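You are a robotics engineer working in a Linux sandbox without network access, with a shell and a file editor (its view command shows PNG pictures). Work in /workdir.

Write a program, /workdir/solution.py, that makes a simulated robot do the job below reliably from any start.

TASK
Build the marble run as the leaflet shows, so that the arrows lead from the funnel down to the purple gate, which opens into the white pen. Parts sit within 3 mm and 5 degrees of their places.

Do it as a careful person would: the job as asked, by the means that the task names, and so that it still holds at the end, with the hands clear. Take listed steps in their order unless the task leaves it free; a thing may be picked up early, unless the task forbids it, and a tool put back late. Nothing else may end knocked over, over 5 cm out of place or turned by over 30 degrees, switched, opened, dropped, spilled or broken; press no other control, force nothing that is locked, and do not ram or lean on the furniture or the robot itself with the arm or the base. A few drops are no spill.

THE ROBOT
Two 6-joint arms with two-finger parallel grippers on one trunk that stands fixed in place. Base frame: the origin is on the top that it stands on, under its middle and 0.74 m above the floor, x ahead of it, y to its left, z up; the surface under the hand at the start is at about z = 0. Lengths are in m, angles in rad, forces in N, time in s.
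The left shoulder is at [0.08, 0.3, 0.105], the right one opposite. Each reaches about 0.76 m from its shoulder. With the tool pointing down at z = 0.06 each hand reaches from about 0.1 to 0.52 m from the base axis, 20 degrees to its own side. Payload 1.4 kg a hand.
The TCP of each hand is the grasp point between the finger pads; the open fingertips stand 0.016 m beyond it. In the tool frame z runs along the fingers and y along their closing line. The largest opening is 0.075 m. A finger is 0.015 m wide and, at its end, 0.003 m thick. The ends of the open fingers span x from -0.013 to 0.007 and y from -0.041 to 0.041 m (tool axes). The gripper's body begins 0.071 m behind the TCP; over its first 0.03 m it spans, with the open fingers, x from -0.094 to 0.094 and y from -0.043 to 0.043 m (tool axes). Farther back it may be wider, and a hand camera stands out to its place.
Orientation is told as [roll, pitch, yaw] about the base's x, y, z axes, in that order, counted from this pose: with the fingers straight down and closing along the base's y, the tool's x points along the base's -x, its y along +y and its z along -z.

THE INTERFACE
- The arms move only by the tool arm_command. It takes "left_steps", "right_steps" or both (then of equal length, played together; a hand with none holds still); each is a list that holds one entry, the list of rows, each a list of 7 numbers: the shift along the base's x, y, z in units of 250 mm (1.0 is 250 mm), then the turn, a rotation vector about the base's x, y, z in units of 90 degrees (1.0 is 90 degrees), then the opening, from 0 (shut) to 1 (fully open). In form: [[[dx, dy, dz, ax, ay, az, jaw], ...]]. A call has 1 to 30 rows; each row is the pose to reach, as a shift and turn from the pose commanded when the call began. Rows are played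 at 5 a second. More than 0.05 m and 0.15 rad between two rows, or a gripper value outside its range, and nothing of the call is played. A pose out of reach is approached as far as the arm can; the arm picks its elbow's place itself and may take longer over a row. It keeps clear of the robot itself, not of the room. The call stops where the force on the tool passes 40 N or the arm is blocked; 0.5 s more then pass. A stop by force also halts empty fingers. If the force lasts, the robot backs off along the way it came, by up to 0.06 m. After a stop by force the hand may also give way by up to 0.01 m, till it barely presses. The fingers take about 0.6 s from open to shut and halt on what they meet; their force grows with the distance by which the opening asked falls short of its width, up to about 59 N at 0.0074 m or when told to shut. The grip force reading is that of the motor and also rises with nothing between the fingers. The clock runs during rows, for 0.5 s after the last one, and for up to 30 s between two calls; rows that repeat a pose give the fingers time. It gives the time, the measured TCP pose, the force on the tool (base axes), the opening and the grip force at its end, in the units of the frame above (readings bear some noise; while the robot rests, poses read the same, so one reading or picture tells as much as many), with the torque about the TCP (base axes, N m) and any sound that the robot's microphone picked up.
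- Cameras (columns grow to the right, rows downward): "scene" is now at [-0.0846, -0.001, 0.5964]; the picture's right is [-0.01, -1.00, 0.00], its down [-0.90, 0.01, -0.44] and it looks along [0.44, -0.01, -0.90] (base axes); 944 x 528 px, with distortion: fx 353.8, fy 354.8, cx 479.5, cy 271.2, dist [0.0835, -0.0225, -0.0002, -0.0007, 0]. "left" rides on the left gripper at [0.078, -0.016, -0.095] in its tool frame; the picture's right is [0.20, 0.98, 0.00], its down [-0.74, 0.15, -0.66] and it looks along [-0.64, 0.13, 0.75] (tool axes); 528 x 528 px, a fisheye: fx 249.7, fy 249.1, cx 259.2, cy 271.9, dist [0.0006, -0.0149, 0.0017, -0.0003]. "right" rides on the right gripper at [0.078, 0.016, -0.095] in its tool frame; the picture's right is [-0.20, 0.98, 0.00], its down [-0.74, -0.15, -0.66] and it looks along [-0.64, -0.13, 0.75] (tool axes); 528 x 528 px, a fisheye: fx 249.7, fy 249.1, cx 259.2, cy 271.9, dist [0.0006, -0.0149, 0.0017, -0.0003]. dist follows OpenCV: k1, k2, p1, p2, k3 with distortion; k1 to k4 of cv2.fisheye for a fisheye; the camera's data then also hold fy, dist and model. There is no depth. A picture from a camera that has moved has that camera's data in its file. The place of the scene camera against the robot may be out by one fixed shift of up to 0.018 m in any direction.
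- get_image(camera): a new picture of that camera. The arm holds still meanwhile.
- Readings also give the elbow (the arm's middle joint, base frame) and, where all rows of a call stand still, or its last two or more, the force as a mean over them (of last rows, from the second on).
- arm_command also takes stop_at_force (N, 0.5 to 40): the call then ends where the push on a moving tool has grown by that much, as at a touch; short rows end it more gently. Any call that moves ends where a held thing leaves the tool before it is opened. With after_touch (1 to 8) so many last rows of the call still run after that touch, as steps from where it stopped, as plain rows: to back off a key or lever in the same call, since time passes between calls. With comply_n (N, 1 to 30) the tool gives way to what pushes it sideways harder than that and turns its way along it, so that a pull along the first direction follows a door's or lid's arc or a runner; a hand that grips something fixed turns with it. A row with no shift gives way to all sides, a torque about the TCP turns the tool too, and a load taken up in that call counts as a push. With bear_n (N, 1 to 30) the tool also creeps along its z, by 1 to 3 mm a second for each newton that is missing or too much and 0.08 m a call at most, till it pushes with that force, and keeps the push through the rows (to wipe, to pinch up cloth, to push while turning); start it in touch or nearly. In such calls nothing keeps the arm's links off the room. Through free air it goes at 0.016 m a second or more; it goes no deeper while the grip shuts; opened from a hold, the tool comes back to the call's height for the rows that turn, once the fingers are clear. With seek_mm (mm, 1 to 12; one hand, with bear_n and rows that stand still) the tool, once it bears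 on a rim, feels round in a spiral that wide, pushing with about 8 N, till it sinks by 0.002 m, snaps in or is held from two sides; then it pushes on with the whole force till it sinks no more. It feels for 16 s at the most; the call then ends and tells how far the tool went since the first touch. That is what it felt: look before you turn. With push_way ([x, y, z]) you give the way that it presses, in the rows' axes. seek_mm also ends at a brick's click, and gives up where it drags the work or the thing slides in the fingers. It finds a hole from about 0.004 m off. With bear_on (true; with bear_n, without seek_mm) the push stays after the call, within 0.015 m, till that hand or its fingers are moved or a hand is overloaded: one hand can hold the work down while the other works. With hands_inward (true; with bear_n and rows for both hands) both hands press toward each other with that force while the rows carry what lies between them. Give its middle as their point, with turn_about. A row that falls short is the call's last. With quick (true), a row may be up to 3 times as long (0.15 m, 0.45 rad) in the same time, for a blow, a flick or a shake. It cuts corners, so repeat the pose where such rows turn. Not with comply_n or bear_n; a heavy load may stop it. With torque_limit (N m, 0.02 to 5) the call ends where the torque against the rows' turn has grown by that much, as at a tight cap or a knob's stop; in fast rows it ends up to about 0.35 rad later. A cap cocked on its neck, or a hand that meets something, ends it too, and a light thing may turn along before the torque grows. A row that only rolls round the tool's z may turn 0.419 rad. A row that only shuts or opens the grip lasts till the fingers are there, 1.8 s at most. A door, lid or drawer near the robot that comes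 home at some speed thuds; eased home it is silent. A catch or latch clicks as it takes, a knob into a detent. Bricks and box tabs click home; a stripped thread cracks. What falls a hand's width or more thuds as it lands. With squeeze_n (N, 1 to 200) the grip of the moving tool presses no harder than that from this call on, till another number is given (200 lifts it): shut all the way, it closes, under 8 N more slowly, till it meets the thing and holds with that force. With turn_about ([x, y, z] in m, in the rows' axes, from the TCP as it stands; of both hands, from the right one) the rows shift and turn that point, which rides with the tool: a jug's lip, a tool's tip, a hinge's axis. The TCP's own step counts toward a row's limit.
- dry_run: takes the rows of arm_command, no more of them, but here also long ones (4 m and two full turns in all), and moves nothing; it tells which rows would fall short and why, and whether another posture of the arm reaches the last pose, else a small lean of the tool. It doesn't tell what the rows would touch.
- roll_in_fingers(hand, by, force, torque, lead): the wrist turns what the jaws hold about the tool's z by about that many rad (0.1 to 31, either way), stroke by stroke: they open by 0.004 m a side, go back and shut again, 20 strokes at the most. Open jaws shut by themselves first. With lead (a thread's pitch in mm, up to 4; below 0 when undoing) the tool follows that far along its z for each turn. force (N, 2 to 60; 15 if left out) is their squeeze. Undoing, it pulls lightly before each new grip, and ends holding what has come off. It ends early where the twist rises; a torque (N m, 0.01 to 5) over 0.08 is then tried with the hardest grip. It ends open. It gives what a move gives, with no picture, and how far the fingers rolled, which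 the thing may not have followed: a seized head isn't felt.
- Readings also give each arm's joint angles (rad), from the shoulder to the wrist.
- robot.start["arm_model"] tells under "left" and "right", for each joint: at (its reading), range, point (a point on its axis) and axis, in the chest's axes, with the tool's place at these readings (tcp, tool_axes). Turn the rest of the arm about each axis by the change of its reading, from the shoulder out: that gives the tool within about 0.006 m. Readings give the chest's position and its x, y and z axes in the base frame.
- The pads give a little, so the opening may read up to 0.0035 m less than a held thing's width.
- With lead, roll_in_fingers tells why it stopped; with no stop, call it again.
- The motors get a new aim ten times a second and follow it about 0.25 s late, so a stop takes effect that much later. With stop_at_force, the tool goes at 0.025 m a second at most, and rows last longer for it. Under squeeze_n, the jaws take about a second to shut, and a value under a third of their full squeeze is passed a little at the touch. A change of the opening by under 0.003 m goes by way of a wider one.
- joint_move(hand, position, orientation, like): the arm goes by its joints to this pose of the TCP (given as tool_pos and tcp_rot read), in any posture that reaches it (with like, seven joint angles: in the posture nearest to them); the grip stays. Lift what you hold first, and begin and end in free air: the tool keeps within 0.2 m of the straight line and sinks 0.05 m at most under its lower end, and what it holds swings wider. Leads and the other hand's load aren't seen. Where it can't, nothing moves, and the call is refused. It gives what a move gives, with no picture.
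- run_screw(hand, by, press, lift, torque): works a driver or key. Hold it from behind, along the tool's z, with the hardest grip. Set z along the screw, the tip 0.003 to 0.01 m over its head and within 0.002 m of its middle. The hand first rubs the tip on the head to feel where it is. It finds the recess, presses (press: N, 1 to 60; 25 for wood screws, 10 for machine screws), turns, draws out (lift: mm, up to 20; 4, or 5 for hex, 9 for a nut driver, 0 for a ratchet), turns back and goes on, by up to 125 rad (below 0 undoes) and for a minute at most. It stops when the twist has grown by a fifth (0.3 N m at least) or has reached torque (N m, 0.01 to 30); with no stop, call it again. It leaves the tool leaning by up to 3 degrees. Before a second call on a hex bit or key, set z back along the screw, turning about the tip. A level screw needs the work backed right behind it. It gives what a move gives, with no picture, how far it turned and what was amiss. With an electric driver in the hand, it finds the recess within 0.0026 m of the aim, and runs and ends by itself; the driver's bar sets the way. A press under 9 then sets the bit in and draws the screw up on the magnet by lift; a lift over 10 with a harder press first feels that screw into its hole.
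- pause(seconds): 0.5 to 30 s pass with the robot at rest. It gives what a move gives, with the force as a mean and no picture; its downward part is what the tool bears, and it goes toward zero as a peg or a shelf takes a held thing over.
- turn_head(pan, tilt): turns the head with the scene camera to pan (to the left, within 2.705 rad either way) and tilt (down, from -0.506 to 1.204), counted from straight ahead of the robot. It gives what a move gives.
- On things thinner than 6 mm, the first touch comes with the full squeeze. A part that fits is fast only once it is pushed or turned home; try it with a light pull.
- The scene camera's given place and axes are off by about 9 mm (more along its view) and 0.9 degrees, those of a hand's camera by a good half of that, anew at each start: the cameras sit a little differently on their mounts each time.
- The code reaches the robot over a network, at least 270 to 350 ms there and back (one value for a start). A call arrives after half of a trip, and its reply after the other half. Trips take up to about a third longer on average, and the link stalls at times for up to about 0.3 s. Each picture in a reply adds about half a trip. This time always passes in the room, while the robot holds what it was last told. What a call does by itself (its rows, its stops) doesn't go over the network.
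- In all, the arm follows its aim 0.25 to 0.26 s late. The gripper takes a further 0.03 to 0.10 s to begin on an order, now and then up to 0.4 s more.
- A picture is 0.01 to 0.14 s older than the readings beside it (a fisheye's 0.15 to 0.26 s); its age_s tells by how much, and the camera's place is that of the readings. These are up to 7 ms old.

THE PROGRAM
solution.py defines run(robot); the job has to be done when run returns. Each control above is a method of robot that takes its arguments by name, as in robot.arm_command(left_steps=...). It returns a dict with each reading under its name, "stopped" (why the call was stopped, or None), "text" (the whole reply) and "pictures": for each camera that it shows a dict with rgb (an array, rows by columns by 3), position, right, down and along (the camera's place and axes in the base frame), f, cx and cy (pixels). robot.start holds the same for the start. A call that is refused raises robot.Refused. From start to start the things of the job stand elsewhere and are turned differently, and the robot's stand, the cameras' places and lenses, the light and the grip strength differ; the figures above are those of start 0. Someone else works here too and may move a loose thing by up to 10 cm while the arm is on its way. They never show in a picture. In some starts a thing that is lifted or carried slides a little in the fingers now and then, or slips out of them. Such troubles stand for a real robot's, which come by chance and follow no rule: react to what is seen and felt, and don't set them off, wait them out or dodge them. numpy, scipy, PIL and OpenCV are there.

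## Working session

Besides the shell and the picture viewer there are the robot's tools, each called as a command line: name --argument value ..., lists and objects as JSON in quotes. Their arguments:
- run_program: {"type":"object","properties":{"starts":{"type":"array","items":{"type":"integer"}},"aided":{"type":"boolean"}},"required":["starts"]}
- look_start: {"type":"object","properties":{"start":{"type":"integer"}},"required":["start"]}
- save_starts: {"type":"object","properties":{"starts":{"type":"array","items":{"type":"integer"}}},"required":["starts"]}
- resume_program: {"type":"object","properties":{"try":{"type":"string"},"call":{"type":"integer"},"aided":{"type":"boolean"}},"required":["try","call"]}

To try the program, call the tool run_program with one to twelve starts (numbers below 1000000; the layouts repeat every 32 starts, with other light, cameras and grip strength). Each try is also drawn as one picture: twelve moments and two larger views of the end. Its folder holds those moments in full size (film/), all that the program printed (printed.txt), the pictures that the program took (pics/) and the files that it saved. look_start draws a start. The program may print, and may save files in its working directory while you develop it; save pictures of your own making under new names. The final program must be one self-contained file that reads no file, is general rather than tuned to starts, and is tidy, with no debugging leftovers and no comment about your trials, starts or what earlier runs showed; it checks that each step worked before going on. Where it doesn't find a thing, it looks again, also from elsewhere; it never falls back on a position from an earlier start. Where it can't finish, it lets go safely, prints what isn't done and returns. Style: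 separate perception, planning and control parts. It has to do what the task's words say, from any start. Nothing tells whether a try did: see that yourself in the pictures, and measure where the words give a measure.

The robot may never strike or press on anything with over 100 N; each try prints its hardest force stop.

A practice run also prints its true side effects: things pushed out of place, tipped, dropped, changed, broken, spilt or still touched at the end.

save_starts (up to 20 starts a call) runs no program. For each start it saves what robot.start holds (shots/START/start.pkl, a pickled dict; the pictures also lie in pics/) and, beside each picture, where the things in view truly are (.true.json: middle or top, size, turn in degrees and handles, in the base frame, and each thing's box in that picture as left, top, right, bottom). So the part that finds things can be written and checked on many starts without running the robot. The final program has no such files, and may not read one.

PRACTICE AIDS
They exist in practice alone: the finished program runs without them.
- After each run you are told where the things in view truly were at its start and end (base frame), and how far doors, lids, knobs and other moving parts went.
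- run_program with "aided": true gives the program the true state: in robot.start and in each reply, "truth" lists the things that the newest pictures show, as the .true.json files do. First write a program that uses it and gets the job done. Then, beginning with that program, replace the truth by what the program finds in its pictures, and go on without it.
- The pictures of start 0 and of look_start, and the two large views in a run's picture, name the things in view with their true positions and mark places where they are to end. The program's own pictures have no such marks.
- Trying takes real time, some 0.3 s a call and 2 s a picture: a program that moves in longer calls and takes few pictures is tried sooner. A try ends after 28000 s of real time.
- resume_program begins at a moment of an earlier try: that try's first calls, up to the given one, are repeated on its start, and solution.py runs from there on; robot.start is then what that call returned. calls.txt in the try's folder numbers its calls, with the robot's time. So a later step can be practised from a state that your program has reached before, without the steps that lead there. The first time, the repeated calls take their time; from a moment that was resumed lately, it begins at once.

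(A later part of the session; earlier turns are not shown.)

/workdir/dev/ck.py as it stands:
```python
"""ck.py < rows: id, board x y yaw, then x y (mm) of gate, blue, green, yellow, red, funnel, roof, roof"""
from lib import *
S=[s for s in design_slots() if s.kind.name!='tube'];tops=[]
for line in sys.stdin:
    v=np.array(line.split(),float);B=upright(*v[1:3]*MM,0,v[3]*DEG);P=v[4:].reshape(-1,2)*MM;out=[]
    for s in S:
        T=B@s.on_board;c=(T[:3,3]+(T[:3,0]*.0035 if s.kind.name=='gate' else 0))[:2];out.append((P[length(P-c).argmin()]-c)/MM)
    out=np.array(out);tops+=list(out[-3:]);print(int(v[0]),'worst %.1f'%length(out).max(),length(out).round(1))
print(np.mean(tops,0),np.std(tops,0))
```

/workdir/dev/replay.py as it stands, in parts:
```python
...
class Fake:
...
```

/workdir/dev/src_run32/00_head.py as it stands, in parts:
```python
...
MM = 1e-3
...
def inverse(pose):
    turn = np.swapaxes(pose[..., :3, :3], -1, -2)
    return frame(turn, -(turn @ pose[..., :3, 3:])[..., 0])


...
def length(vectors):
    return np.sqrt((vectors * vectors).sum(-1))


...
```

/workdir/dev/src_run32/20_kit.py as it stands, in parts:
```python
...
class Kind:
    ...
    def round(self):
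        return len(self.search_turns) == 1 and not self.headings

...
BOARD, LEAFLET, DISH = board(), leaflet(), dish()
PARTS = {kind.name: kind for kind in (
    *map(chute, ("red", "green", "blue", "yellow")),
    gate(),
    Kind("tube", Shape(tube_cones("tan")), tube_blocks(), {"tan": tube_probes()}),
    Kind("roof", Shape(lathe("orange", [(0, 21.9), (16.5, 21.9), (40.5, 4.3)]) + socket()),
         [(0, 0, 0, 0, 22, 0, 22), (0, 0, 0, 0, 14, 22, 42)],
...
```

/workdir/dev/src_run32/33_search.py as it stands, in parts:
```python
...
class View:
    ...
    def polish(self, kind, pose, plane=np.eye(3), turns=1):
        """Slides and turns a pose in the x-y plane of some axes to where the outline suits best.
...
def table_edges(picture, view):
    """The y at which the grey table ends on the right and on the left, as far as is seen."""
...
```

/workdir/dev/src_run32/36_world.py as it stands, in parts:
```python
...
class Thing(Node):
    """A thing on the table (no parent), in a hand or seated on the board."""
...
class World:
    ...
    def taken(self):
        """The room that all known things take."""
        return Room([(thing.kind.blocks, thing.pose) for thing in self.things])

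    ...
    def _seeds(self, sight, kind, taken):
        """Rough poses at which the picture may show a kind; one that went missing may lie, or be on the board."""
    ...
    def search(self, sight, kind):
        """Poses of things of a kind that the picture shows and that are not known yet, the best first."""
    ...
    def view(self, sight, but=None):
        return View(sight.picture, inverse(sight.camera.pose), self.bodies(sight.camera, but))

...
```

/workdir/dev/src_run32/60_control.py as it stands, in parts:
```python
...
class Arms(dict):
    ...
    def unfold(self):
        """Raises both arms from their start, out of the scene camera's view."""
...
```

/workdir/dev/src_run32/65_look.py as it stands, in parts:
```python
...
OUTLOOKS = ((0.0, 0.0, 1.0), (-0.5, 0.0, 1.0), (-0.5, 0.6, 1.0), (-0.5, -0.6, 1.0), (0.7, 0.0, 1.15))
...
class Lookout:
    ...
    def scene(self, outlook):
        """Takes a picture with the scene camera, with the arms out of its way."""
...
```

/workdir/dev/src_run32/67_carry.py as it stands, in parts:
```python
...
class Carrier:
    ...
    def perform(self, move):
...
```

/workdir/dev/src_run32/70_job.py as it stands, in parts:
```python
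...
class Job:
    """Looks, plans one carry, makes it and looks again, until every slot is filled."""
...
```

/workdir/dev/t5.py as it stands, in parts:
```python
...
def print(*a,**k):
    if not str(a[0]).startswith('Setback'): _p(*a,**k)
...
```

```bash
cd /workdir/dev; python3 ck.py <<'E'
149 227 69 -140 194 119 209 54 272 31 260 98 209 55 220 -12 324 75 198 121
150 227 -117 -176 229 -59 203 -119 240 -176 270 -115 203 -120 173 -181 233 -60 308 -172
151 380 -171 179 388 -113 356 -171 389 -230 424 -172 357 -170 322 -227 392 -112 457 -231
152 320 -30 36 349 -82 339 -17 277 10 285 -57 339 -17 332 50 347 -84 223 -30
153 280 -188 -91 221 -181 279 -212 339 -180 281 -144 280 -212 337 -247 222 -177 340 -111
154 386 -252 -94 328 -241 384 -276 445 -247 389 -209 385 -276 440 -315 329 -238 451 -180
155 324 -144 170 341 -88 301 -140 323 -204 368 -153 302 -140 258 -192 346 -89 391 -217
156 379 62 -104 324 82 373 39 438 57 390 104 374 38 422 -9 455 123 325 85
157 230 -93 -170 226 -35 207 -98 251 -149 273 -86 207 -98 184 -162 318 -137 229 -35
158 286 -33 -93 228 -23 285 -56 345 -26 289 11 285 -57 341 -94 228 -19 349 42
159 366 33 -95 308 44 364 9 425 38 370 76 365 9 421 -30 431 105 310 47
E
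python3 - <<'E'
import cv2
for s in ('032_start150','031_start139','031_start142'):
    im=cv2.imread(f'/workdir/runs/{s}/film.png');print(im.shape)
E
ls /workdir/runs/032_start150/film
```

```text
149 worst 1.2 [1.1 0.3 0.4 1.  0.3 1.  1.2 0.9]
150 worst 2.1 [0.9 0.5 1.7 1.2 0.5 2.1 2.  1.8]
151 worst 1.5 [0.6 0.5 0.4 0.3 0.5 0.6 1.2 1.5]
152 worst 1.7 [0.9 1.  1.5 1.3 1.  1.7 1.1 1.1]
153 worst 1.1 [0.8 0.5 1.1 0.3 0.5 0.6 0.3 0.7]
154 worst 1.8 [0.5 0.5 0.9 0.6 0.5 1.8 0.6 1.6]
155 worst 2.2 [0.6 0.4 1.  1.7 0.4 2.1 2.2 0.9]
156 worst 1.1 [0.5 0.3 0.6 0.6 0.3 0.5 0.9 1.1]
157 worst 1.5 [0.7 1.  1.  0.6 1.  1.5 1.5 1.5]
158 worst 1.0 [0.5 0.4 0.1 0.8 0.4 0.9 1.  0.6]
159 worst 1.9 [0.7 0.3 0.2 0.6 0.3 0.1 1.7 1.9]
[ 0.39 -0.5 ] [0.69 0.97]
(1000, 1280, 3)
(1000, 1280, 3)
(1000, 1280, 3)
00_0s.png
01_43s.png
02_93s.png
03_156s.png
04_242s.png
05_349s.png
06_487s.png
07_558s.png
08_646s.png
09_708s.png
10_794s.png
11_921s.png
```

View /workdir/runs/032_start150/film.png

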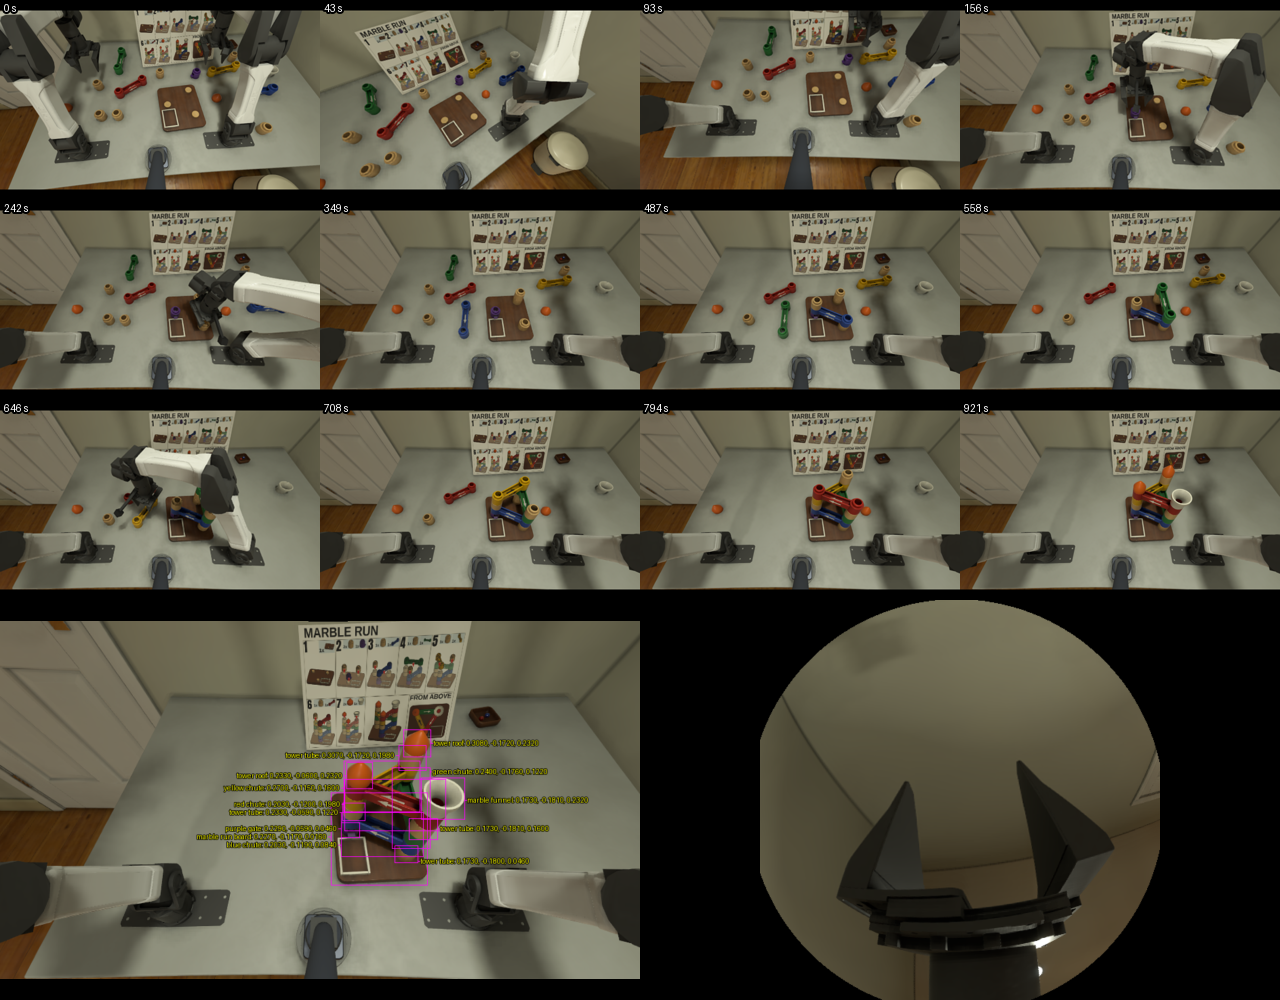

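```bash
cd /workdir/dev; for s in 152 156 158 155; do echo $s; done | SRC=src_run32 xargs -P2 -I{} sh -c 'python3 t5.py 32_{} 0 999 -q > /tmp/t{}.txt'; for s in 152 158; do echo "=== $s"; grep -B5 -A14 -E "SETBACK.*(slipped|left the tool)" /tmp/t$s.txt | cut -c1-210; done; echo === 156; grep -B8 -A14 -E "SETBACK.*roof" /tmp/t156.txt | cut -c1-170; echo == 155; grep -B3 -A4 -E "SETBACK.*reach" /tmp/t155.txt | cut -c1-320
```

```text
=== 152
197 l take/perform 22 P [545.1 255.6  78.4] F [1. 0. 2.] q [-0.08, 0.57, -0.24, -0.81, -0.05, -0.04] w57.6  
198   look take/perform gre:1.00/280
199 l grip/take 6 P [571.4 250.9  21.5] F [-7.  1. -1.] q [-0.08, 0.72, -0.28, -0.92, -0.04, -0.04] w57.6  
200 l grip/take 2 P [575.8 250.5  24. ] F [-4.  0. -1.] q [-0.08, 0.73, -0.3, -0.91, -0.04, -0.04] w57.6  
201 l set_opening/grip 1 P [576.3 250.2  24.1] F [-4.  1. -0.] q [-0.08, 0.74, -0.31, -0.91, -0.04, -0.04] w27.3  
202 SETBACK the left arm stopped short: stopped in row 5 (left hand): the held thing left the tool; the commanded pose is now the measured one
202 l take/perform 5 P [574.8 250.2  75.9] F [-0. -0.  1.] q [-0.08, 0.72, -0.49, -0.7, -0.05, -0.05] w0.1 stopped in row 5 (left hand): the held thing left the tool; the commanded pose is now the measured one 
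Setback: the left arm stopped short: stopped in row 5 (left hand): the held thing left the tool; the commanded pose is now the measured one.
205 l park/park_both 23 P [299.6 299.4 602.1] F [-0.  2. -2.] q [-0.01, -0.37, -0.64, -0.76, 0.02, -0.0] w0.1  
208   scene 16 
208   scene 17 
209 l set_opening/look_at 1 P [299.6 299.8 602. ] F [-0.  0.  0.] q [-0.01, -0.36, -0.64, -0.76, 0.02, -0.0] w75.0  
210 l look_at/close_look 22 P [524.  251.1 117.3] F [1. 0. 1.] q [-0.1, 0.68, -0.63, -0.35, 0.02, 0.1] w75.0  
211   look look_at/close_look gre:0.94/313 red:0.91/96
211   look complete/examine gre:0.94/313 gre:0.94/312
212 l park/park_both 21 P [301.6 299.  598.3] F [-0.  0. -3.] q [0.01, -0.37, -0.64, -0.75, -0.01, 0.0] w75.0  
213   scene 17 
214 l look_at/inspect 23 P [542.7 251.1  78.9] F [-2.  0. -0.] q [-0.09, 0.77, -0.62, -0.44, 0.01, 0.09] w75.0  
215   look look_at/inspect gre:0.99/308
215   look inspect/find_heading gre:0.98/310
=== 158
123   look take/perform blu:0.88/354 fun:0.80/200
124 r take/perform 2 P [ 384.2 -309.2   80. ] F [-1.  1. -1.] q [-0.07, 0.24, 0.14, -0.38, -0.19, -1.45] w57.4  
125 r grip/take 5 P [ 385.7 -321.2   24.6] F [-0.  0.  0.] q [-0.1, 0.29, 0.3, -0.6, -0.19, -1.42] w57.4  
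126 r set_opening/grip 1 P [ 386.7 -321.4   24. ] F [1. 1. 3.] q [-0.1, 0.29, 0.3, -0.61, -0.19, -1.42] w27.4  
127 r take/perform 5 P [ 383.8 -321.8   77. ] F [-0.  0. -2.] q [-0.11, 0.24, 0.15, -0.4, -0.19, -1.42] w0.1  
128 SETBACK the blue chute has slipped out of the fingers
Setback: the blue chute has slipped out of the fingers.
131 SETBACK the right arm stopped short: stopped in row 1 (right hand): the held thing left the tool; the commanded pose is now the measured one
131 r park/park_both 20 P [ 385.3 -322.8   79.5] F [ 1. -0.  0.] q [-0.1, 0.23, 0.15, -0.4, -0.19, -1.42] w0.1 stopped in row 1 (right hand): the held thing left the tool; the commanded pose is now the measured
Setback: the right arm stopped short: stopped in row 1 (right hand): the held thing left the tool; the commanded pose is now the measured one.
134 r park/park_both 20 P [ 306.7 -299.4  588.6] F [ 1. -2.  0.] q [0.01, -0.38, -0.61, -0.76, -0.02, -0.0] w0.1  
137   scene 16 
137   scene 17 
138 r set_opening/look_at 1 P [ 306.8 -299.1  588.8] F [ 0. -0. -1.] q [0.02, -0.38, -0.61, -0.76, -0.03, -0.0] w75.6  
139 r look_at/close_look 18 P [ 358.3 -313.5  125.6] F [-2.  0.  1.] q [-0.04, 0.12, 0.1, -0.39, -0.0, 0.02] w75.6  
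140   look look_at/close_look blu:0.96/298 fun:0.69/218
140   look complete/examine blu:0.96/298 blu:0.96/297
141 r park/park_both 18 P [ 307.  -299.7  591.3] F [ 0. -0. -3.] q [0.0, -0.36, -0.64, -0.75, 0.0, 0.0] w75.6  
142   scene 17 
143 r look_at/inspect 20 P [ 382.1 -315.5   84.3] F [-1.  0.  0.] q [-0.04, 0.39, -0.06, -0.32, -0.02, 0.02] w75.6  
144   look look_at/inspect blu:0.94/320 fun:0.75/173
144   look inspect/find_heading blu:0.94/321 fun:0.74/173
=== 156
384 r set_opening/back_off 1 P [416.1 -11.8 250.3] F [-1. -0.  0.] q [0.66, 0.28, -0.45, -0.62, 0.08, 0.11] w75.1  
385 r back_off/let_go 6 P [387.3 -40.1 290.8] F [-1.  1. -2.] q [0.65, 0.2, -0.52, -0.46, 0.09, 0.11] w75.1  
386   look check_seat/seat fun:0.74/196 red:0.95/184
387 r park/park_both 15 P [ 308.6 -300.1  584. ] F [ 0.  1. -0.] q [-0.0, -0.36, -0.64, -0.75, -0.01, 0.0] w75.1  
388   scene 16 
388 MOVE right roof [ 620.6 -311.6    0. ] -> roof on C in storey 6 tilt 40 cost 1.6
389 r take/perform 22 P [ 578.4 -314.1   67.4] F [1. 0. 2.] q [-0.02, 0.54, -0.09, -1.15, 0.01, 0.05] w75.1  
390   look take/perform roo:0.50/83 roo:0.94/126
390 SETBACK the roof is not to be seen where it was
Setback: the roof is not to be seen where it was.
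393 r park/park_both 22 P [ 305.8 -301.3  587.8] F [ 0.  2. -2.] q [-0.01, -0.35, -0.67, -0.73, 0.01, 0.0] w75.1  
396   scene 15 
396   scene 16 
397 r look_at/close_look 22 P [ 562.9 -303.   100.3] F [-1. -0. -0.] q [0.02, 0.62, -0.43, -0.72, -0.03, 0.01] w75.1  
398   look look_at/close_look roo:0.59/60 roo:1.00/103
399 r park/park_both 22 P [ 306.  -299.4  585. ] F [-1.  1.  0.] q [0.02, -0.37, -0.64, -0.75, -0.02, 0.01] w75.1  
400 r look_at/hunt 21 P [ 557.4 -306.2  110.6] F [ 1. -1.  1.] q [0.0, 0.59, -0.42, -0.71, -0.03, 0.01] w75.1  
401   look look_at/hunt roo:1.00/97
402 r look_at/hunt 8 P [ 565.6 -363.7   93.3] F [-4.  1. -1.] q [-0.22, 0.7, -0.51, -0.61, 0.54, 0.9] w75.1  
403   look look_at/hunt roo:0.95/100 tub:0.92/12
404 r look_at/hunt 15 P [ 565.3 -243.1   94.7] F [-1. -1.  1.] q [0.25, 0.7, -0.52, -0.6, -0.6, -0.89] w75.1  
405   look look_at/hunt roo:1.00/70
406 r park/park_both 21 P [ 306.3 -299.8  586.1] F [-0.  1. -1.] q [0.0, -0.36, -0.66, -0.74, -0.01, -0.0] w75.1  
407 l set_opening/look_at 1 P [304.  300.2 597.8] F [ 0.  0. -0.] q [0.0, -0.36, -0.66, -0.75, 0.0, -0.0] w75.0  
408 l look_at/hunt 28 P [ 445.8 -197.2   98.6] F [-3.  5. -1.] q [-0.99, 0.81, -0.47, -1.31, 0.4, 0.25] w75.0  
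409   look look_at/hunt roo:1.00/53
410 l look_at/hunt 7 P [ 378.6 -159.1  186.8] F [ 0.  0. -1.] q [-1.04, 0.65, -0.67, -0.75, 0.39, 0.35] w75.0  
411   look look_at/hunt fun:0.96/62 tub:0.99/35
412 l look_at/hunt 6 P [ 323.  -224.6  142.2] F [ 1. -1.  2.] q [-1.27, 0.83, -0.74, -0.82, 0.82, 0.68] w75.0  
413   look look_at/hunt tub:0.96/52 fun:0.89/34
414 l park/park_both 27 P [306.8 296.8 596.6] F [-0.  2.  1.] q [-0.02, -0.35, -0.67, -0.74, 0.03, -0.01] w75.0  
414 SETBACK the roof is not to be seen where it seemed to be
Setback: the roof is not to be seen where it seemed to be.
419   scene 15 
419   scene 16 
420 l park/scene 6 P [272.3 176.1 597.6] F [ 1.  2. -2.] q [-0.5, -0.35, -0.67, -0.74, -0.01, 0.01] w75.0  
421 r park/scene 6 P [ 279.4 -171.1  582.2] F [ 0. -1.  0.] q [0.53, -0.34, -0.65, -0.75, -0.02, -0.0] w75.1  
422   scene 16 
424   scene 16 
426   scene 16 
427 l park/scene 12 P [246.4 463.5 596.1] F [ 2. -2.  4.] q [0.7, -0.36, -0.65, -0.75, 0.0, -0.01] w75.0  
428 r park/scene 13 P [ 248.2 -464.9  584.9] F [ 1.  1. -2.] q [-0.69, -0.36, -0.65, -0.75, -0.01, 0.01] w75.1  
430   scene 16 
431 l park/park_both 8 P [312.3 297.3 593.5] F [ 0.  2. -1.] q [-0.01, -0.34, -0.65, -0.75, 0.0, 0.01] w75.0  
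432 r park/park_both 8 P [ 316.5 -300.   583.6] F [-1. -1. -2.] q [-0.01, -0.34, -0.65, -0.76, 0.02, -0.01] w75.1  
433 l look_at/hunt 14 P [247.2 157.8 299.4] F [1. 1. 3.] q [-0.53, -0.53, 0.11, -0.42, -0.18, -0.16] w75.0  
== 155
374 MOVE right roof [ 236.9 -391.7    0. ] -> roof on A in storey 6 tilt 40 cost 1.1
375 r take/perform 27 P [ 197.6 -403.9   65.1] F [2. 0. 1.] q [-1.04, -0.61, 0.95, -0.55, 0.6, 1.21] w74.7  
376   look take/perform roo:0.93/87 tub:0.95/42
377 SETBACK the right arm stopped short: out of reach
377 r grip/take 6 P [ 222.4 -396.1   34.3] F [-1. -1.  1.] q [-0.88, -0.56, 1.06, -0.81, 0.57, 1.03] w74.7  ["right hand out of reach, approached as far as the arm can: row 4 (row 4: the arm would meet the robot's body; short by 0.009 m and 0.0 rad)"]
Setback: the right arm stopped short: out of reach.
380 r back_off/withdraw 5 P [ 182.3 -404.2   73.9] F [ 2.  2. -1.] q [-1.13, -0.58, 0.89, -0.42, 0.6, 1.32] w74.7  
382 r park/park_both 35 P [ 307.  -296.5  590.2] F [ 0. -1. -4.] q [-0.01, -0.36, -0.64, -0.74, 0.01, -0.01] w74.7  
```

```bash
cd /workdir/dev; grep -E "MOVE|SETBACK|no longer" /tmp/t156.txt | cut -c1-170; awk '$1>=430 && $1<=500' /tmp/t156.txt | cut -c1-130; head -12 /tmp/t156.txt | cut -c1-150
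```

```text
16 MOVE left tube [280.1 459.8   0. ] -> tube on A in storey 1 tilt 10 cost 0.6
17 MOVE left tube [280.1 459.8   0. ] -> tube on A in storey 1 tilt 10 cost 0.6
19 SETBACK the tube is not to be seen where it was
29 MOVE left tube [299.8 618.5  -0. ] -> tube on B in storey 1 tilt 20 cost 0.7
50 MOVE left tube [319.2 515.8   0. ] -> tube on A in storey 1 tilt 20 cost 0.7
70 MOVE left gate [ 236.4 -172.6    0. ] -> gate on C in storey 1 tilt 30 cost 1.6
106 MOVE left tube [216.9 293.6   0. ] -> tube on A in storey 2 tilt 20 cost 0.1
127 MOVE left blue chute [ 367.4 -228.     0. ] -> blue chute on B-C in storey 2 tilt 45 cost 1.1
164 MOVE left tube [104.1  47.   -0. ] -> tube on C in storey 3 tilt 20 cost 0.3
186 MOVE left green chute [443.6 328.2  -0. ] -> [120. -12.   0.] tilt 10 cost 3.8
203 MOVE right green chute [120.  -11.6  -0. ] -> green chute on A-B in storey 3 tilt 40 cost 0.5
231 MOVE right tube [ 214.4 -351.2    0. ] -> tube on B in storey 4 tilt 30 cost 0.5
255 MOVE right yellow chute [ 462.1 -190.6   -0. ] -> [120. -12.   0.] tilt 10 cost 3.9
275 MOVE left yellow chute [118.8 -13.    0. ] -> yellow chute on C-A in storey 4 tilt 40 cost 0.7
306 MOVE left tube [541.8 337.8   0. ] -> tube on A in storey 5 tilt 40 cost 0.5
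326 MOVE left red chute [362.3 377.8   0. ] -> [360. 308.   0.] tilt 0 cost 3.5
344 MOVE left red chute [360.2 307.4   0. ] -> red chute on B-C in storey 5 tilt 30 cost 0.2
366 MOVE right funnel [ 564.9 -420.3    0. ] -> funnel on B in storey 6 tilt 45 cost 0.5
388 MOVE right roof [ 620.6 -311.6    0. ] -> roof on C in storey 6 tilt 40 cost 1.6
390 SETBACK the roof is not to be seen where it was
414 SETBACK the roof is not to be seen where it seemed to be
479 MOVE right roof [ 535.4 -333.8    0. ] -> roof on C in storey 6 tilt 40 cost 1.5
500 MOVE left roof [123.  417.1   0. ] -> [160.  28.   0.] tilt -10 cost 4.2
519 MOVE left roof [158.5  29.1   0. ] -> roof on A in storey 6 tilt 40 cost 0.6
430   scene 16 
431 l park/park_both 8 P [312.3 297.3 593.5] F [ 0.  2. -1.] q [-0.01, -0.34, -0.65, -0.75, 0.0, 0.01] w75.0  
432 r park/park_both 8 P [ 316.5 -300.   583.6] F [-1. -1. -2.] q [-0.01, -0.34, -0.65, -0.76, 0.02, -0.01] w75.1  
433 l look_at/hunt 14 P [247.2 157.8 299.4] F [1. 1. 3.] q [-0.53, -0.53, 0.11, -0.42, -0.18, -0.16] w75.0  
434   look look_at/hunt red:0.91/84 yel:0.89/100
435 l look_at/hunt 6 P [221.9 109.2 293.1] F [ 1.  2. -2.] q [-1.15, -0.34, -0.02, -0.25, 0.63, 0.66] w75.0  
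436   look look_at/hunt red:0.95/119 tub:0.92/39
437 l look_at/hunt 11 P [361.4 237.2 275.1] F [-2. -2. -1.] q [0.17, -0.15, -0.01, -0.36, -0.93, -0.94] w75.0  
438   look look_at/hunt tub:0.94/67 yel:0.85/116
439 l park/park_both 13 P [302.9 299.7 593.7] F [ 0.  0. -4.] q [0.02, -0.37, -0.63, -0.76, -0.03, 0.0] w75.0  
440 r look_at/hunt 16 P [270.6  12.9 311.4] F [-2. -3. -4.] q [0.96, 0.19, -0.66, -0.23, 0.05, 0.07] w75.1  
441   look look_at/hunt red:0.93/175 fun:0.80/157
442 r look_at/hunt 6 P [313.7 -10.3 296. ] F [1. 2. 2.] q [0.65, 0.17, -0.5, -0.3, 0.64, 0.71] w75.1  
443   look look_at/hunt fun:0.72/188 red:0.91/179
444 r look_at/hunt 10 P [230.8  37.2 295.9] F [1. 3. 2.] q [1.28, 0.07, -0.37, -0.42, -0.56, -0.54] w75.1  
445   look look_at/hunt red:0.90/144 fun:0.64/104
446 r park/park_both 18 P [ 306.9 -299.5  584.8] F [-0. -0. -1.] q [-0.01, -0.36, -0.64, -0.75, 0.0, -0.0] w75.1  
447 l look_at/hunt 18 P [310.  214.  137.1] F [-1.  0.  0.] q [-0.29, -0.12, 0.3, -0.42, -0.23, -0.73] w75.0  
448   look look_at/hunt yel:1.00/6 tub:0.96/23
449 l look_at/hunt 23 P [334.4 187.7 146. ] F [-1.  0.  0.] q [-0.05, 0.04, 0.22, -0.25, -0.34, 1.61] w75.0  
450   look look_at/hunt yel:0.84/192 tub:0.97/45
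451 l look_at/hunt 17 P [247.5 166.6 113.7] F [ 0. -2.  2.] q [-0.83, -0.51, 0.74, -0.73, 0.49, 0.7] w75.0  
452   look look_at/hunt tub:0.91/37 gat:0.91/58
453 l park/park_both 22 P [310.5 299.4 591.7] F [-0. -1. -3.] q [0.01, -0.34, -0.66, -0.74, -0.0, 0.01] w75.0  
454 r look_at/hunt 26 P [231.4 104.1 139. ] F [-1. -4. -2.] q [1.29, 0.29, -0.09, -0.76, -0.47, -0.63] w75.1  
455   look look_at/hunt tub:0.94/41 gat:0.91/53
456 r look_at/hunt 11 P [290.4   2.9 186.1] F [0. 2. 1.] q [0.84, 0.01, 0.08, -0.75, 0.28, 0.38] w75.1  
457   look look_at/hunt red:0.90/177 tub:0.96/51
458 r look_at/hunt 16 P [231.9 137.4  78.2] F [1. 1. 1.] q [1.45, 0.43, 0.11, -1.14, -0.94, -0.88] w75.1  
459   look look_at/hunt tub:0.72/27 gat:0.78/65
460 r park/park_both 30 P [ 306.2 -298.8  587.2] F [ 1.  0. -2.] q [-0.0, -0.35, -0.67, -0.74, -0.0, -0.0] w75.1  
461 l look_at/scout 30 P [ 463.2 -218.6   82.3] F [-3.  5. -0.] q [-0.98, 0.95, -0.66, -1.27, 0.4, 0.25] w75.0  
462   look look_at/scout roo:1.00/56
463 l look_at/scout 17 P [176.6  91.5 149.9] F [ 1. -2.  2.] q [-1.04, -0.11, 0.23, -0.29, 0.01, -0.01] w75.0  
464   look look_at/scout tub:0.98/25 gat:0.94/32
465 l look_at/scout 17 P [342.7 -13.6 142.8] F [-1.  2. -0.] q [-1.1, 0.42, -0.17, -0.34, 0.5, -1.8] w75.0  
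466   look look_at/scout red:0.91/222 tub:0.85/38
468 l look_at/scout 35 P [427.6 250.5 138.1] F [-0.  0.  2.] q [-0.13, 0.26, -0.09, -0.48, 0.06, 0.13] w75.0  
469   look look_at/scout tub:0.88/82 yel:0.89/73
470 l look_at/scout 11 P [309.2 475.8 147.2] F [ 1.  1. -0.] q [0.6, 0.15, -0.02, -0.29, -0.0, -0.07] w75.0  
471   look look_at/scout 
472 l look_at/scout 12 P [101.3 427.4 139.5] F [1. 0. 1.] q [1.17, -0.68, 0.62, -0.26, 0.15, 0.38] w75.0  
473   look look_at/scout 
473   look complete/scout roo:0.97/66
474 l park/scout 25 P [314.1 299.4 591. ] F [-1. -0. -2.] q [0.01, -0.34, -0.64, -0.75, -0.02, 0.0] w75.0  
475 l look_at/close_look 25 P [117.6 387.4 122.1] F [1. 0. 1.] q [1.0, -0.65, 0.67, -0.18, 0.06, 0.31] w75.0  
476   look look_at/close_look roo:1.00/65
476   look complete/examine roo:1.00/65 roo:1.00/64
477 l park/park_both 28 P [304.5 297.2 600.6] F [-0.  1. -3.] q [-0.02, -0.35, -0.67, -0.75, 0.02, -0.0] w75.0  
479   scene 17 
479 MOVE right roof [ 535.4 -333.8    0. ] -> roof on C in storey 6 tilt 40 cost 1.5
480 r take/perform 21 P [ 493.3 -333.6   66. ] F [0. 1. 2.] q [-0.07, 0.23, 0.34, -1.28, 0.02, 0.06] w75.1  
481   look take/perform roo:0.98/86
482 r grip/take 6 P [ 529.9 -333.7   15.5] F [-3. -0. -0.] q [-0.06, 0.43, 0.27, -1.4, 0.02, 0.06] w75.1  
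483 r grip/take 2 P [ 532.6 -333.6   17.4] F [-3. -0.  0.] q [-0.06, 0.44, 0.26, -1.4, 0.01, 0.05] w75.1  
484 r set_opening/grip 1 P [ 534.2 -333.6   18.3] F [-2.  0. -0.] q [-0.06, 0.44, 0.26, -1.41, 0.01, 0.05] w42.6  
485 r take/perform 5 P [ 533.  -333.3   68.3] F [ 0. -0. -2.] q [-0.06, 0.37, 0.14, -1.2, 0.01, 0.05] w42.6  
486   look fit_held/check_load roo:0.93/104
487 r bring/seat 26 P [320.2  82.3 261.8] F [-2. -4. -4.] q [0.97, 0.44, -0.76, -0.38, 0.05, 0.08] w42.6  
488   look fit_held/check_load roo:0.96/101 red:0.96/239
489 r lower_on/seat 5 P [321.4  82.3 244.6] F [2. 5. 3.] q [0.96, 0.42, -0.67, -0.44, 0.05, 0.08] w42.6  
490   look fit_held/check_load roo:0.94/102 red:0.92/216
491 r lower_on/seat 8 P [320.1  82.7 234.1] F [1. 2. 1.] q [0.96, 0.36, -0.54, -0.54, 0.06, 0.08] w42.6  
492 r lower_on/seat 5 P [320.3  81.2 226.7] F [0. 1. 6.] q [0.96, 0.36, -0.51, -0.55, 0.05, 0.08] w42.6  
493 r relax/lower_on 2 P [320.6  81.7 227.7] F [-1. -1. -1.] q [0.96, 0.36, -0.51, -0.55, 0.05, 0.08] w42.6  
494   look lower_on/seat roo:0.91/104 red:0.79/200
495 r relax/let_go 2 P [320.5  81.4 230.5] F [-2. -2. -3.] q [0.96, 0.36, -0.52, -0.54, 0.05, 0.08] w42.6  
496 r set_opening/back_off 1 P [320.4  81.5 230.9] F [ 0. -0.  1.] q [0.96, 0.36, -0.52, -0.54, 0.05, 0.08] w73.5  
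497 r back_off/let_go 5 P [303.   48.9 273.5] F [-1.  0. -2.] q [0.95, 0.3, -0.62, -0.37, 0.06, 0.09] w73.5  
498   look check_seat/seat roo:0.98/88 red:0.90/152
499 r park/park_both 18 P [ 305.4 -299.2  586.3] F [-0.  1. -2.] q [0.01, -0.36, -0.66, -0.74, -0.02, 0.01] w73.5  
500   scene 17 
500 MOVE left roof [123.  417.1   0. ] -> [160.  28.   0.] tilt -10 cost 4.2
2 l unfold/attempt 11 P [312.2 298.9 590. ] F [-1. -2. -4.] q [-0.01, -0.37, -0.63, -0.76, 0.01, -0.0] w75.0  
3 l unfold/attempt 2 P [319.  299.8 588.5] F [ 0. -2. -2.] q [0.0, -0.35, -0.63, -0.76, -0.0, 0.0] w75.0  
5 r unfold/attempt 12 P [ 313.  -297.1  589.7] F [ 0. -1. -3.] q [0.02, -0.36, -0.64, -0.75, -0.01, 0.0] w75.0  
6 r unfold/attempt 2 P [ 317.7 -297.5  588.1] F [-0. -0. -0.] q [0.02, -0.35, -0.64, -0.75, -0.02, 0.0] w75.0  
8   scene 16 
9 r look_at/calibrate 25 P [291.4 148.6  94.7] F [-0. -1.  1.] q [1.12, 0.97, -1.08, -0.14, -0.26, -0.82] w75.0  
10   look look_at/calibrate boa:0.69/378 tub:0.97/67
11 r look_at/inspect 13 P [ 230.  -167.8   84.6] F [2. 2. 0.] q [0.63, 0.13, 0.31, -0.29, 0.0, -0.08] w75.0  
12   look look_at/inspect gat:0.92/168 blu:0.90/135
12   look inspect/find_heading gat:0.93/167 blu:0.90/134
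13 r look_at/inspect 14 P [ 237.9 -189.    82. ] F [1. 1. 0.] q [0.63, -0.2, 0.57, -0.39, 0.15, 1.48] w75.0  
14   look look_at/inspect gat:0.83/156 blu:0.98/194
```

View /workdir/runs/032_start156/film.png

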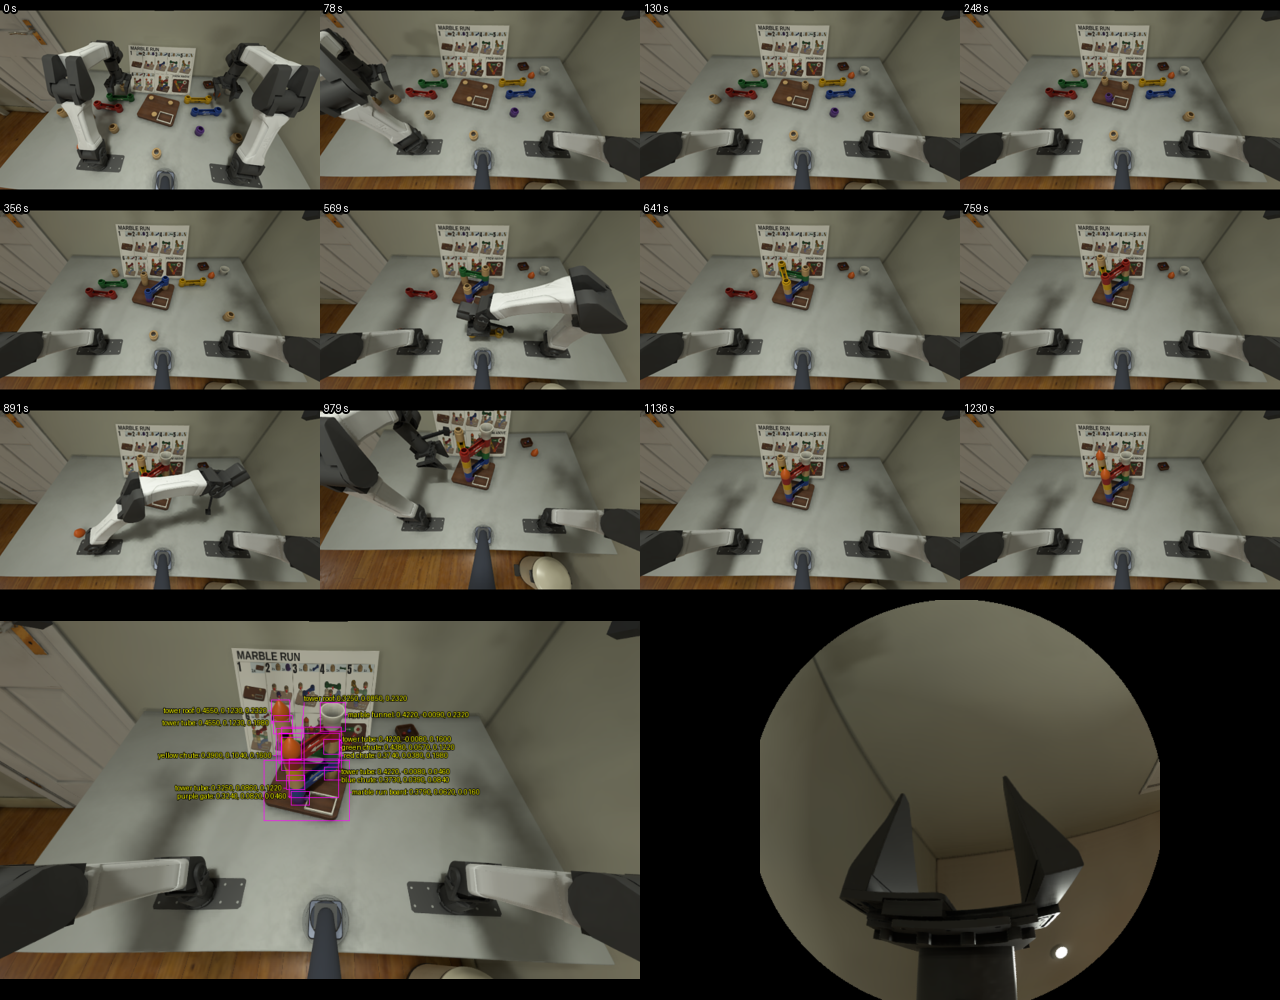

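```bash
cd /workdir/dev; python3 - <<'E'
import re,glob,collections,numpy as np
S=collections.defaultdict(list)
for f in glob.glob('/tmp/t*.txt'):
    kind=None;L=open(f,errors='ignore').read().split('\n')
    for n,l in enumerate(L):
        m=re.match(r'\d+ MOVE (\w+) (\w+).* tilt (-?\d+)',l)
        if m: kind=m.group(2)
        m=re.search(r'look take/perform.*?%s:([\d.]+)/(\d+)'%(kind or 'xxx')[:3],l)
        if m: S[kind if kind in('gate','tube','roof','funnel') else 'chute'].append((float(m.group(1)),int(m.group(2)),f[6:-4],l.split()[0],'SETBACK' in L[n+1]))
for k in S: print(k,len(S[k]),sorted(S[k])[:9])
E
cat > t_dish.py <<'E'
"""first survey picture of each logged run: scores of dish and part candidates"""
from replay import *
for run in sys.argv[1:]:
    r=Fake(run);job=Job(r);w=job.world;job.arms.unfold();s=job.lookout.scene(OUTLOOKS[0]);w.table_y=table_edges(s.picture,inverse(s.camera.pose))
    for k in (BOARD,LEAFLET):
        for p in w.search(s,k)[:1]: w.things.append(Thing(w.belief,k,p,s.camera))
    v=w.view(s);taken=w.taken();C={}
    for k in (DISH,PARTS['roof'],PARTS['tube']):
        T=[v.polish(k,seed)[:2] for seed in w._seeds(s,k,taken)];T=sorted(T,key=lambda t:-t[0]);C[k.name]=[(sc,p[:2,3]) for sc,p in T if sc>.3]
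    txt=''
    for sc,p in C['dish'][:4]:
        txt+=f' | dish {sc:.2f} {(p/MM).round().astype(int).tolist()}'+''.join(f' {n} {s2:.2f}' for n in('roof','tube') for s2,q in [c for c in C[n] if length(c[1]-p)<.045][:1])
    print(run,txt,'|| roofs',[round(float(c[0]),2) for c in C['roof'][:4]],'tubes',[round(float(c[0]),2) for c in C['tube'][:8]],flush=True)
E
R=$(ls ../runs | grep -E '^03[0-2]_|^029' | sed 's/^0//; s/start//'); echo $R | SRC=src_run32 xargs -n8 -P2 python3 t_dish.py 2>&1 | cut -c1-330
```

```text
gate 17 [(0.9, 150, '142', '56', True), (0.9, 152, '138', '83', False), (0.9, 152, '138', '86', False), (0.91, 149, '155', '76', False), (0.91, 149, '156', '72', False), (0.91, 166, '141', '87', False), (0.92, 158, '155', '74', False), (0.92, 175, '155', '56', False), (0.93, 133, '138', '177', False)]
tube 61 [(0.13, 158, '156', '19', False), (0.82, 138, '138', '405', False), (0.84, 121, '156', '233', False), (0.84, 168, '143', '230', False), (0.85, 109, '158', '222', False), (0.85, 174, '152', '340', False), (0.87, 155, '141', '235', False), (0.89, 154, '142', '120', False), (0.9, 153, '143', '180', False)]
chute 58 [(0.82, 376, '141', '257', False), (0.86, 255, '143', '270', False), (0.88, 354, '158', '123', False), (0.89, 276, '142', '212', False), (0.89, 334, '142', '264', False), (0.9, 195, '152', '312', False), (0.9, 280, '138', '340', False), (0.9, 307, '141', '274', False), (0.9, 328, '155', '202', False)]
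roof 23 [(0.5, 83, '156', '390', True), (0.88, 67, '156', '502', False), (0.93, 87, '155', '376', True), (0.96, 85, '155', '416', False), (0.96, 93, '141', '373', False), (0.97, 101, '143', '344', False), (0.98, 86, '156', '481', False), (0.98, 87, '142', '380', False), (0.98, 98, '143', '365', False)]
funnel 8 [(0.69, 190, '138', '448', False), (0.71, 203, '158', '369', False), (0.72, 209, '152', '379', False), (0.74, 203, '143', '318', False), (0.77, 191, '156', '369', False), (0.77, 200, '155', '350', False), (0.79, 208, '141', '401', False), (0.83, 198, '142', '359', False)]
30_130  | dish 0.45 [635, -364] roof 0.50 || roofs [0.85, 0.6, 0.5] tubes [0.86, 0.84, 0.84, 0.83, 0.81, 0.81]
29_100  | dish 0.92 [629, -73] roof 0.34 || roofs [1.0, 1.0, 0.34] tubes [1.0, 0.99, 0.96, 0.84]
29_101  | dish 0.55 [635, -398] roof 0.38 || roofs [0.95, 0.86, 0.38] tubes [0.97, 0.92, 0.92, 0.92, 0.9, 0.89]
30_131  | dish 0.52 [579, -537] || roofs [1.0, 1.0] tubes [1.0, 0.99, 0.97, 0.93, 0.91, 0.91]
29_102  | dish 0.45 [612, -471] roof 0.35 || roofs [0.84, 0.66, 0.35, 0.32] tubes [0.95, 0.94, 0.93, 0.89, 0.87, 0.86]
31_138  | dish 0.50 [583, -246] roof 0.44 || roofs [1.0, 1.0, 0.44] tubes [0.98, 0.98, 0.96, 0.94, 0.91]
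29_103  | dish 0.48 [628, -390] roof 0.43 || roofs [1.0, 0.99, 0.43] tubes [0.99, 0.99, 0.98, 0.98, 0.97, 0.97]
31_139  | dish 0.63 [598, -632] roof 0.30 || roofs [0.95, 0.78, 0.3] tubes [1.0, 0.98, 0.96, 0.92, 0.89, 0.31]
29_104  | dish 0.58 [623, -394] roof 0.45 || roofs [1.0, 0.92, 0.45, 0.32] tubes [1.0, 0.98, 0.98, 0.96, 0.94, 0.91]
31_140  | dish 0.46 [677, -502] || roofs [1.0, 1.0] tubes [1.0, 1.0, 0.98, 0.96, 0.96, 0.96]
29_105  | dish 0.75 [654, -198] roof 0.48 || roofs [0.99, 0.89, 0.48] tubes [0.95, 0.94, 0.9, 0.89, 0.84]
31_141  | dish 0.49 [622, -334] roof 0.39 || roofs [1.0, 0.98, 0.39] tubes [1.0, 1.0, 0.99, 0.97, 0.95, 0.93]
30_128  | dish 0.45 [620, -326] roof 0.43 || roofs [0.93, 0.7, 0.43] tubes [0.93, 0.89, 0.88, 0.87, 0.87, 0.82]
31_142  | dish 0.75 [673, -404] roof 0.49 || roofs [1.0, 1.0, 0.49] tubes [1.0, 0.98, 0.97, 0.97, 0.94, 0.94]
30_129  | dish 0.56 [615, -102] || roofs [1.0, 0.66] tubes [0.82, 0.78, 0.74, 0.72, 0.71]
31_143  | dish 0.89 [677, -212] roof 0.52 || roofs [1.0, 0.99, 0.52] tubes [1.0, 1.0, 0.99, 0.98, 0.95, 0.75]
31_144  | dish 0.45 [619, -595] roof 0.34 || roofs [1.0, 0.98, 0.34, 0.33] tubes [0.98, 0.98, 0.98, 0.95, 0.9]
32_152  | dish 0.64 [633, -418] roof 0.42 || roofs [1.0, 1.0, 0.42, 0.38] tubes [0.99, 0.99, 0.98, 0.93, 0.89]
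31_145  | dish 0.57 [631, -477] roof 0.37 || roofs [0.9, 0.82, 0.37] tubes [0.94, 0.9, 0.89, 0.88, 0.86, 0.85]
32_153  | dish 0.65 [647, -588] roof 0.34 || roofs [1.0, 0.97, 0.34] tubes [0.96, 0.95, 0.94, 0.91, 0.89]
31_146  | dish 0.40 [622, -249] roof 0.55 || roofs [0.99, 0.85, 0.55, 0.46] tubes [0.93, 0.9, 0.88, 0.84, 0.83, 0.77]
32_154  | dish 0.53 [627, -576] || roofs [0.9, 0.85] tubes [0.88, 0.86, 0.85, 0.83, 0.83, 0.77]
31_147  | dish 0.66 [651, -521] roof 0.33 || roofs [1.0, 0.82, 0.33] tubes [0.96, 0.92, 0.92, 0.87, 0.85]
32_155  | dish 0.56 [648, -518] roof 0.41 || roofs [0.99, 0.95, 0.41] tubes [0.99, 0.98, 0.98, 0.96, 0.94, 0.91]
31_148  | dish 0.77 [624, -91] roof 0.48 || roofs [1.0, 1.0, 0.48, 0.35] tubes [0.99, 0.93, 0.93, 0.92, 0.91, 0.9]
32_156  | dish 0.79 [636, -311] roof 0.48 || roofs [1.0, 0.48] tubes [0.99, 0.98, 0.98, 0.97, 0.97, 0.93]
32_149  | dish 0.59 [633, -277] roof 0.41 || roofs [1.0, 0.98, 0.41] tubes [1.0, 1.0, 0.99, 0.99, 0.98, 0.95]
32_157  | dish 0.88 [665, -517] roof 0.31 || roofs [1.0, 1.0, 0.31] tubes [1.0, 1.0, 1.0, 0.99, 0.98, 0.97]
32_150  | dish 0.52 [637, -502] roof 0.32 || roofs [1.0, 1.0, 0.32] tubes [1.0, 0.99, 0.99, 0.98, 0.95]
32_158  | dish 0.42 [619, -386] roof 0.55 || roofs [1.0, 1.0, 0.55] tubes [1.0, 1.0, 1.0, 0.99, 0.98, 0.98]
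32_151  | dish 0.56 [645, -501] roof 0.33 || roofs [1.0, 0.99, 0.33] tubes [1.0, 0.99, 0.99, 0.98, 0.96, 0.72]
32_159  | dish 0.49 [631, -289] || roofs [0.88, 0.66] tubes [0.92, 0.84, 0.84, 0.82, 0.82, 0.75]
```

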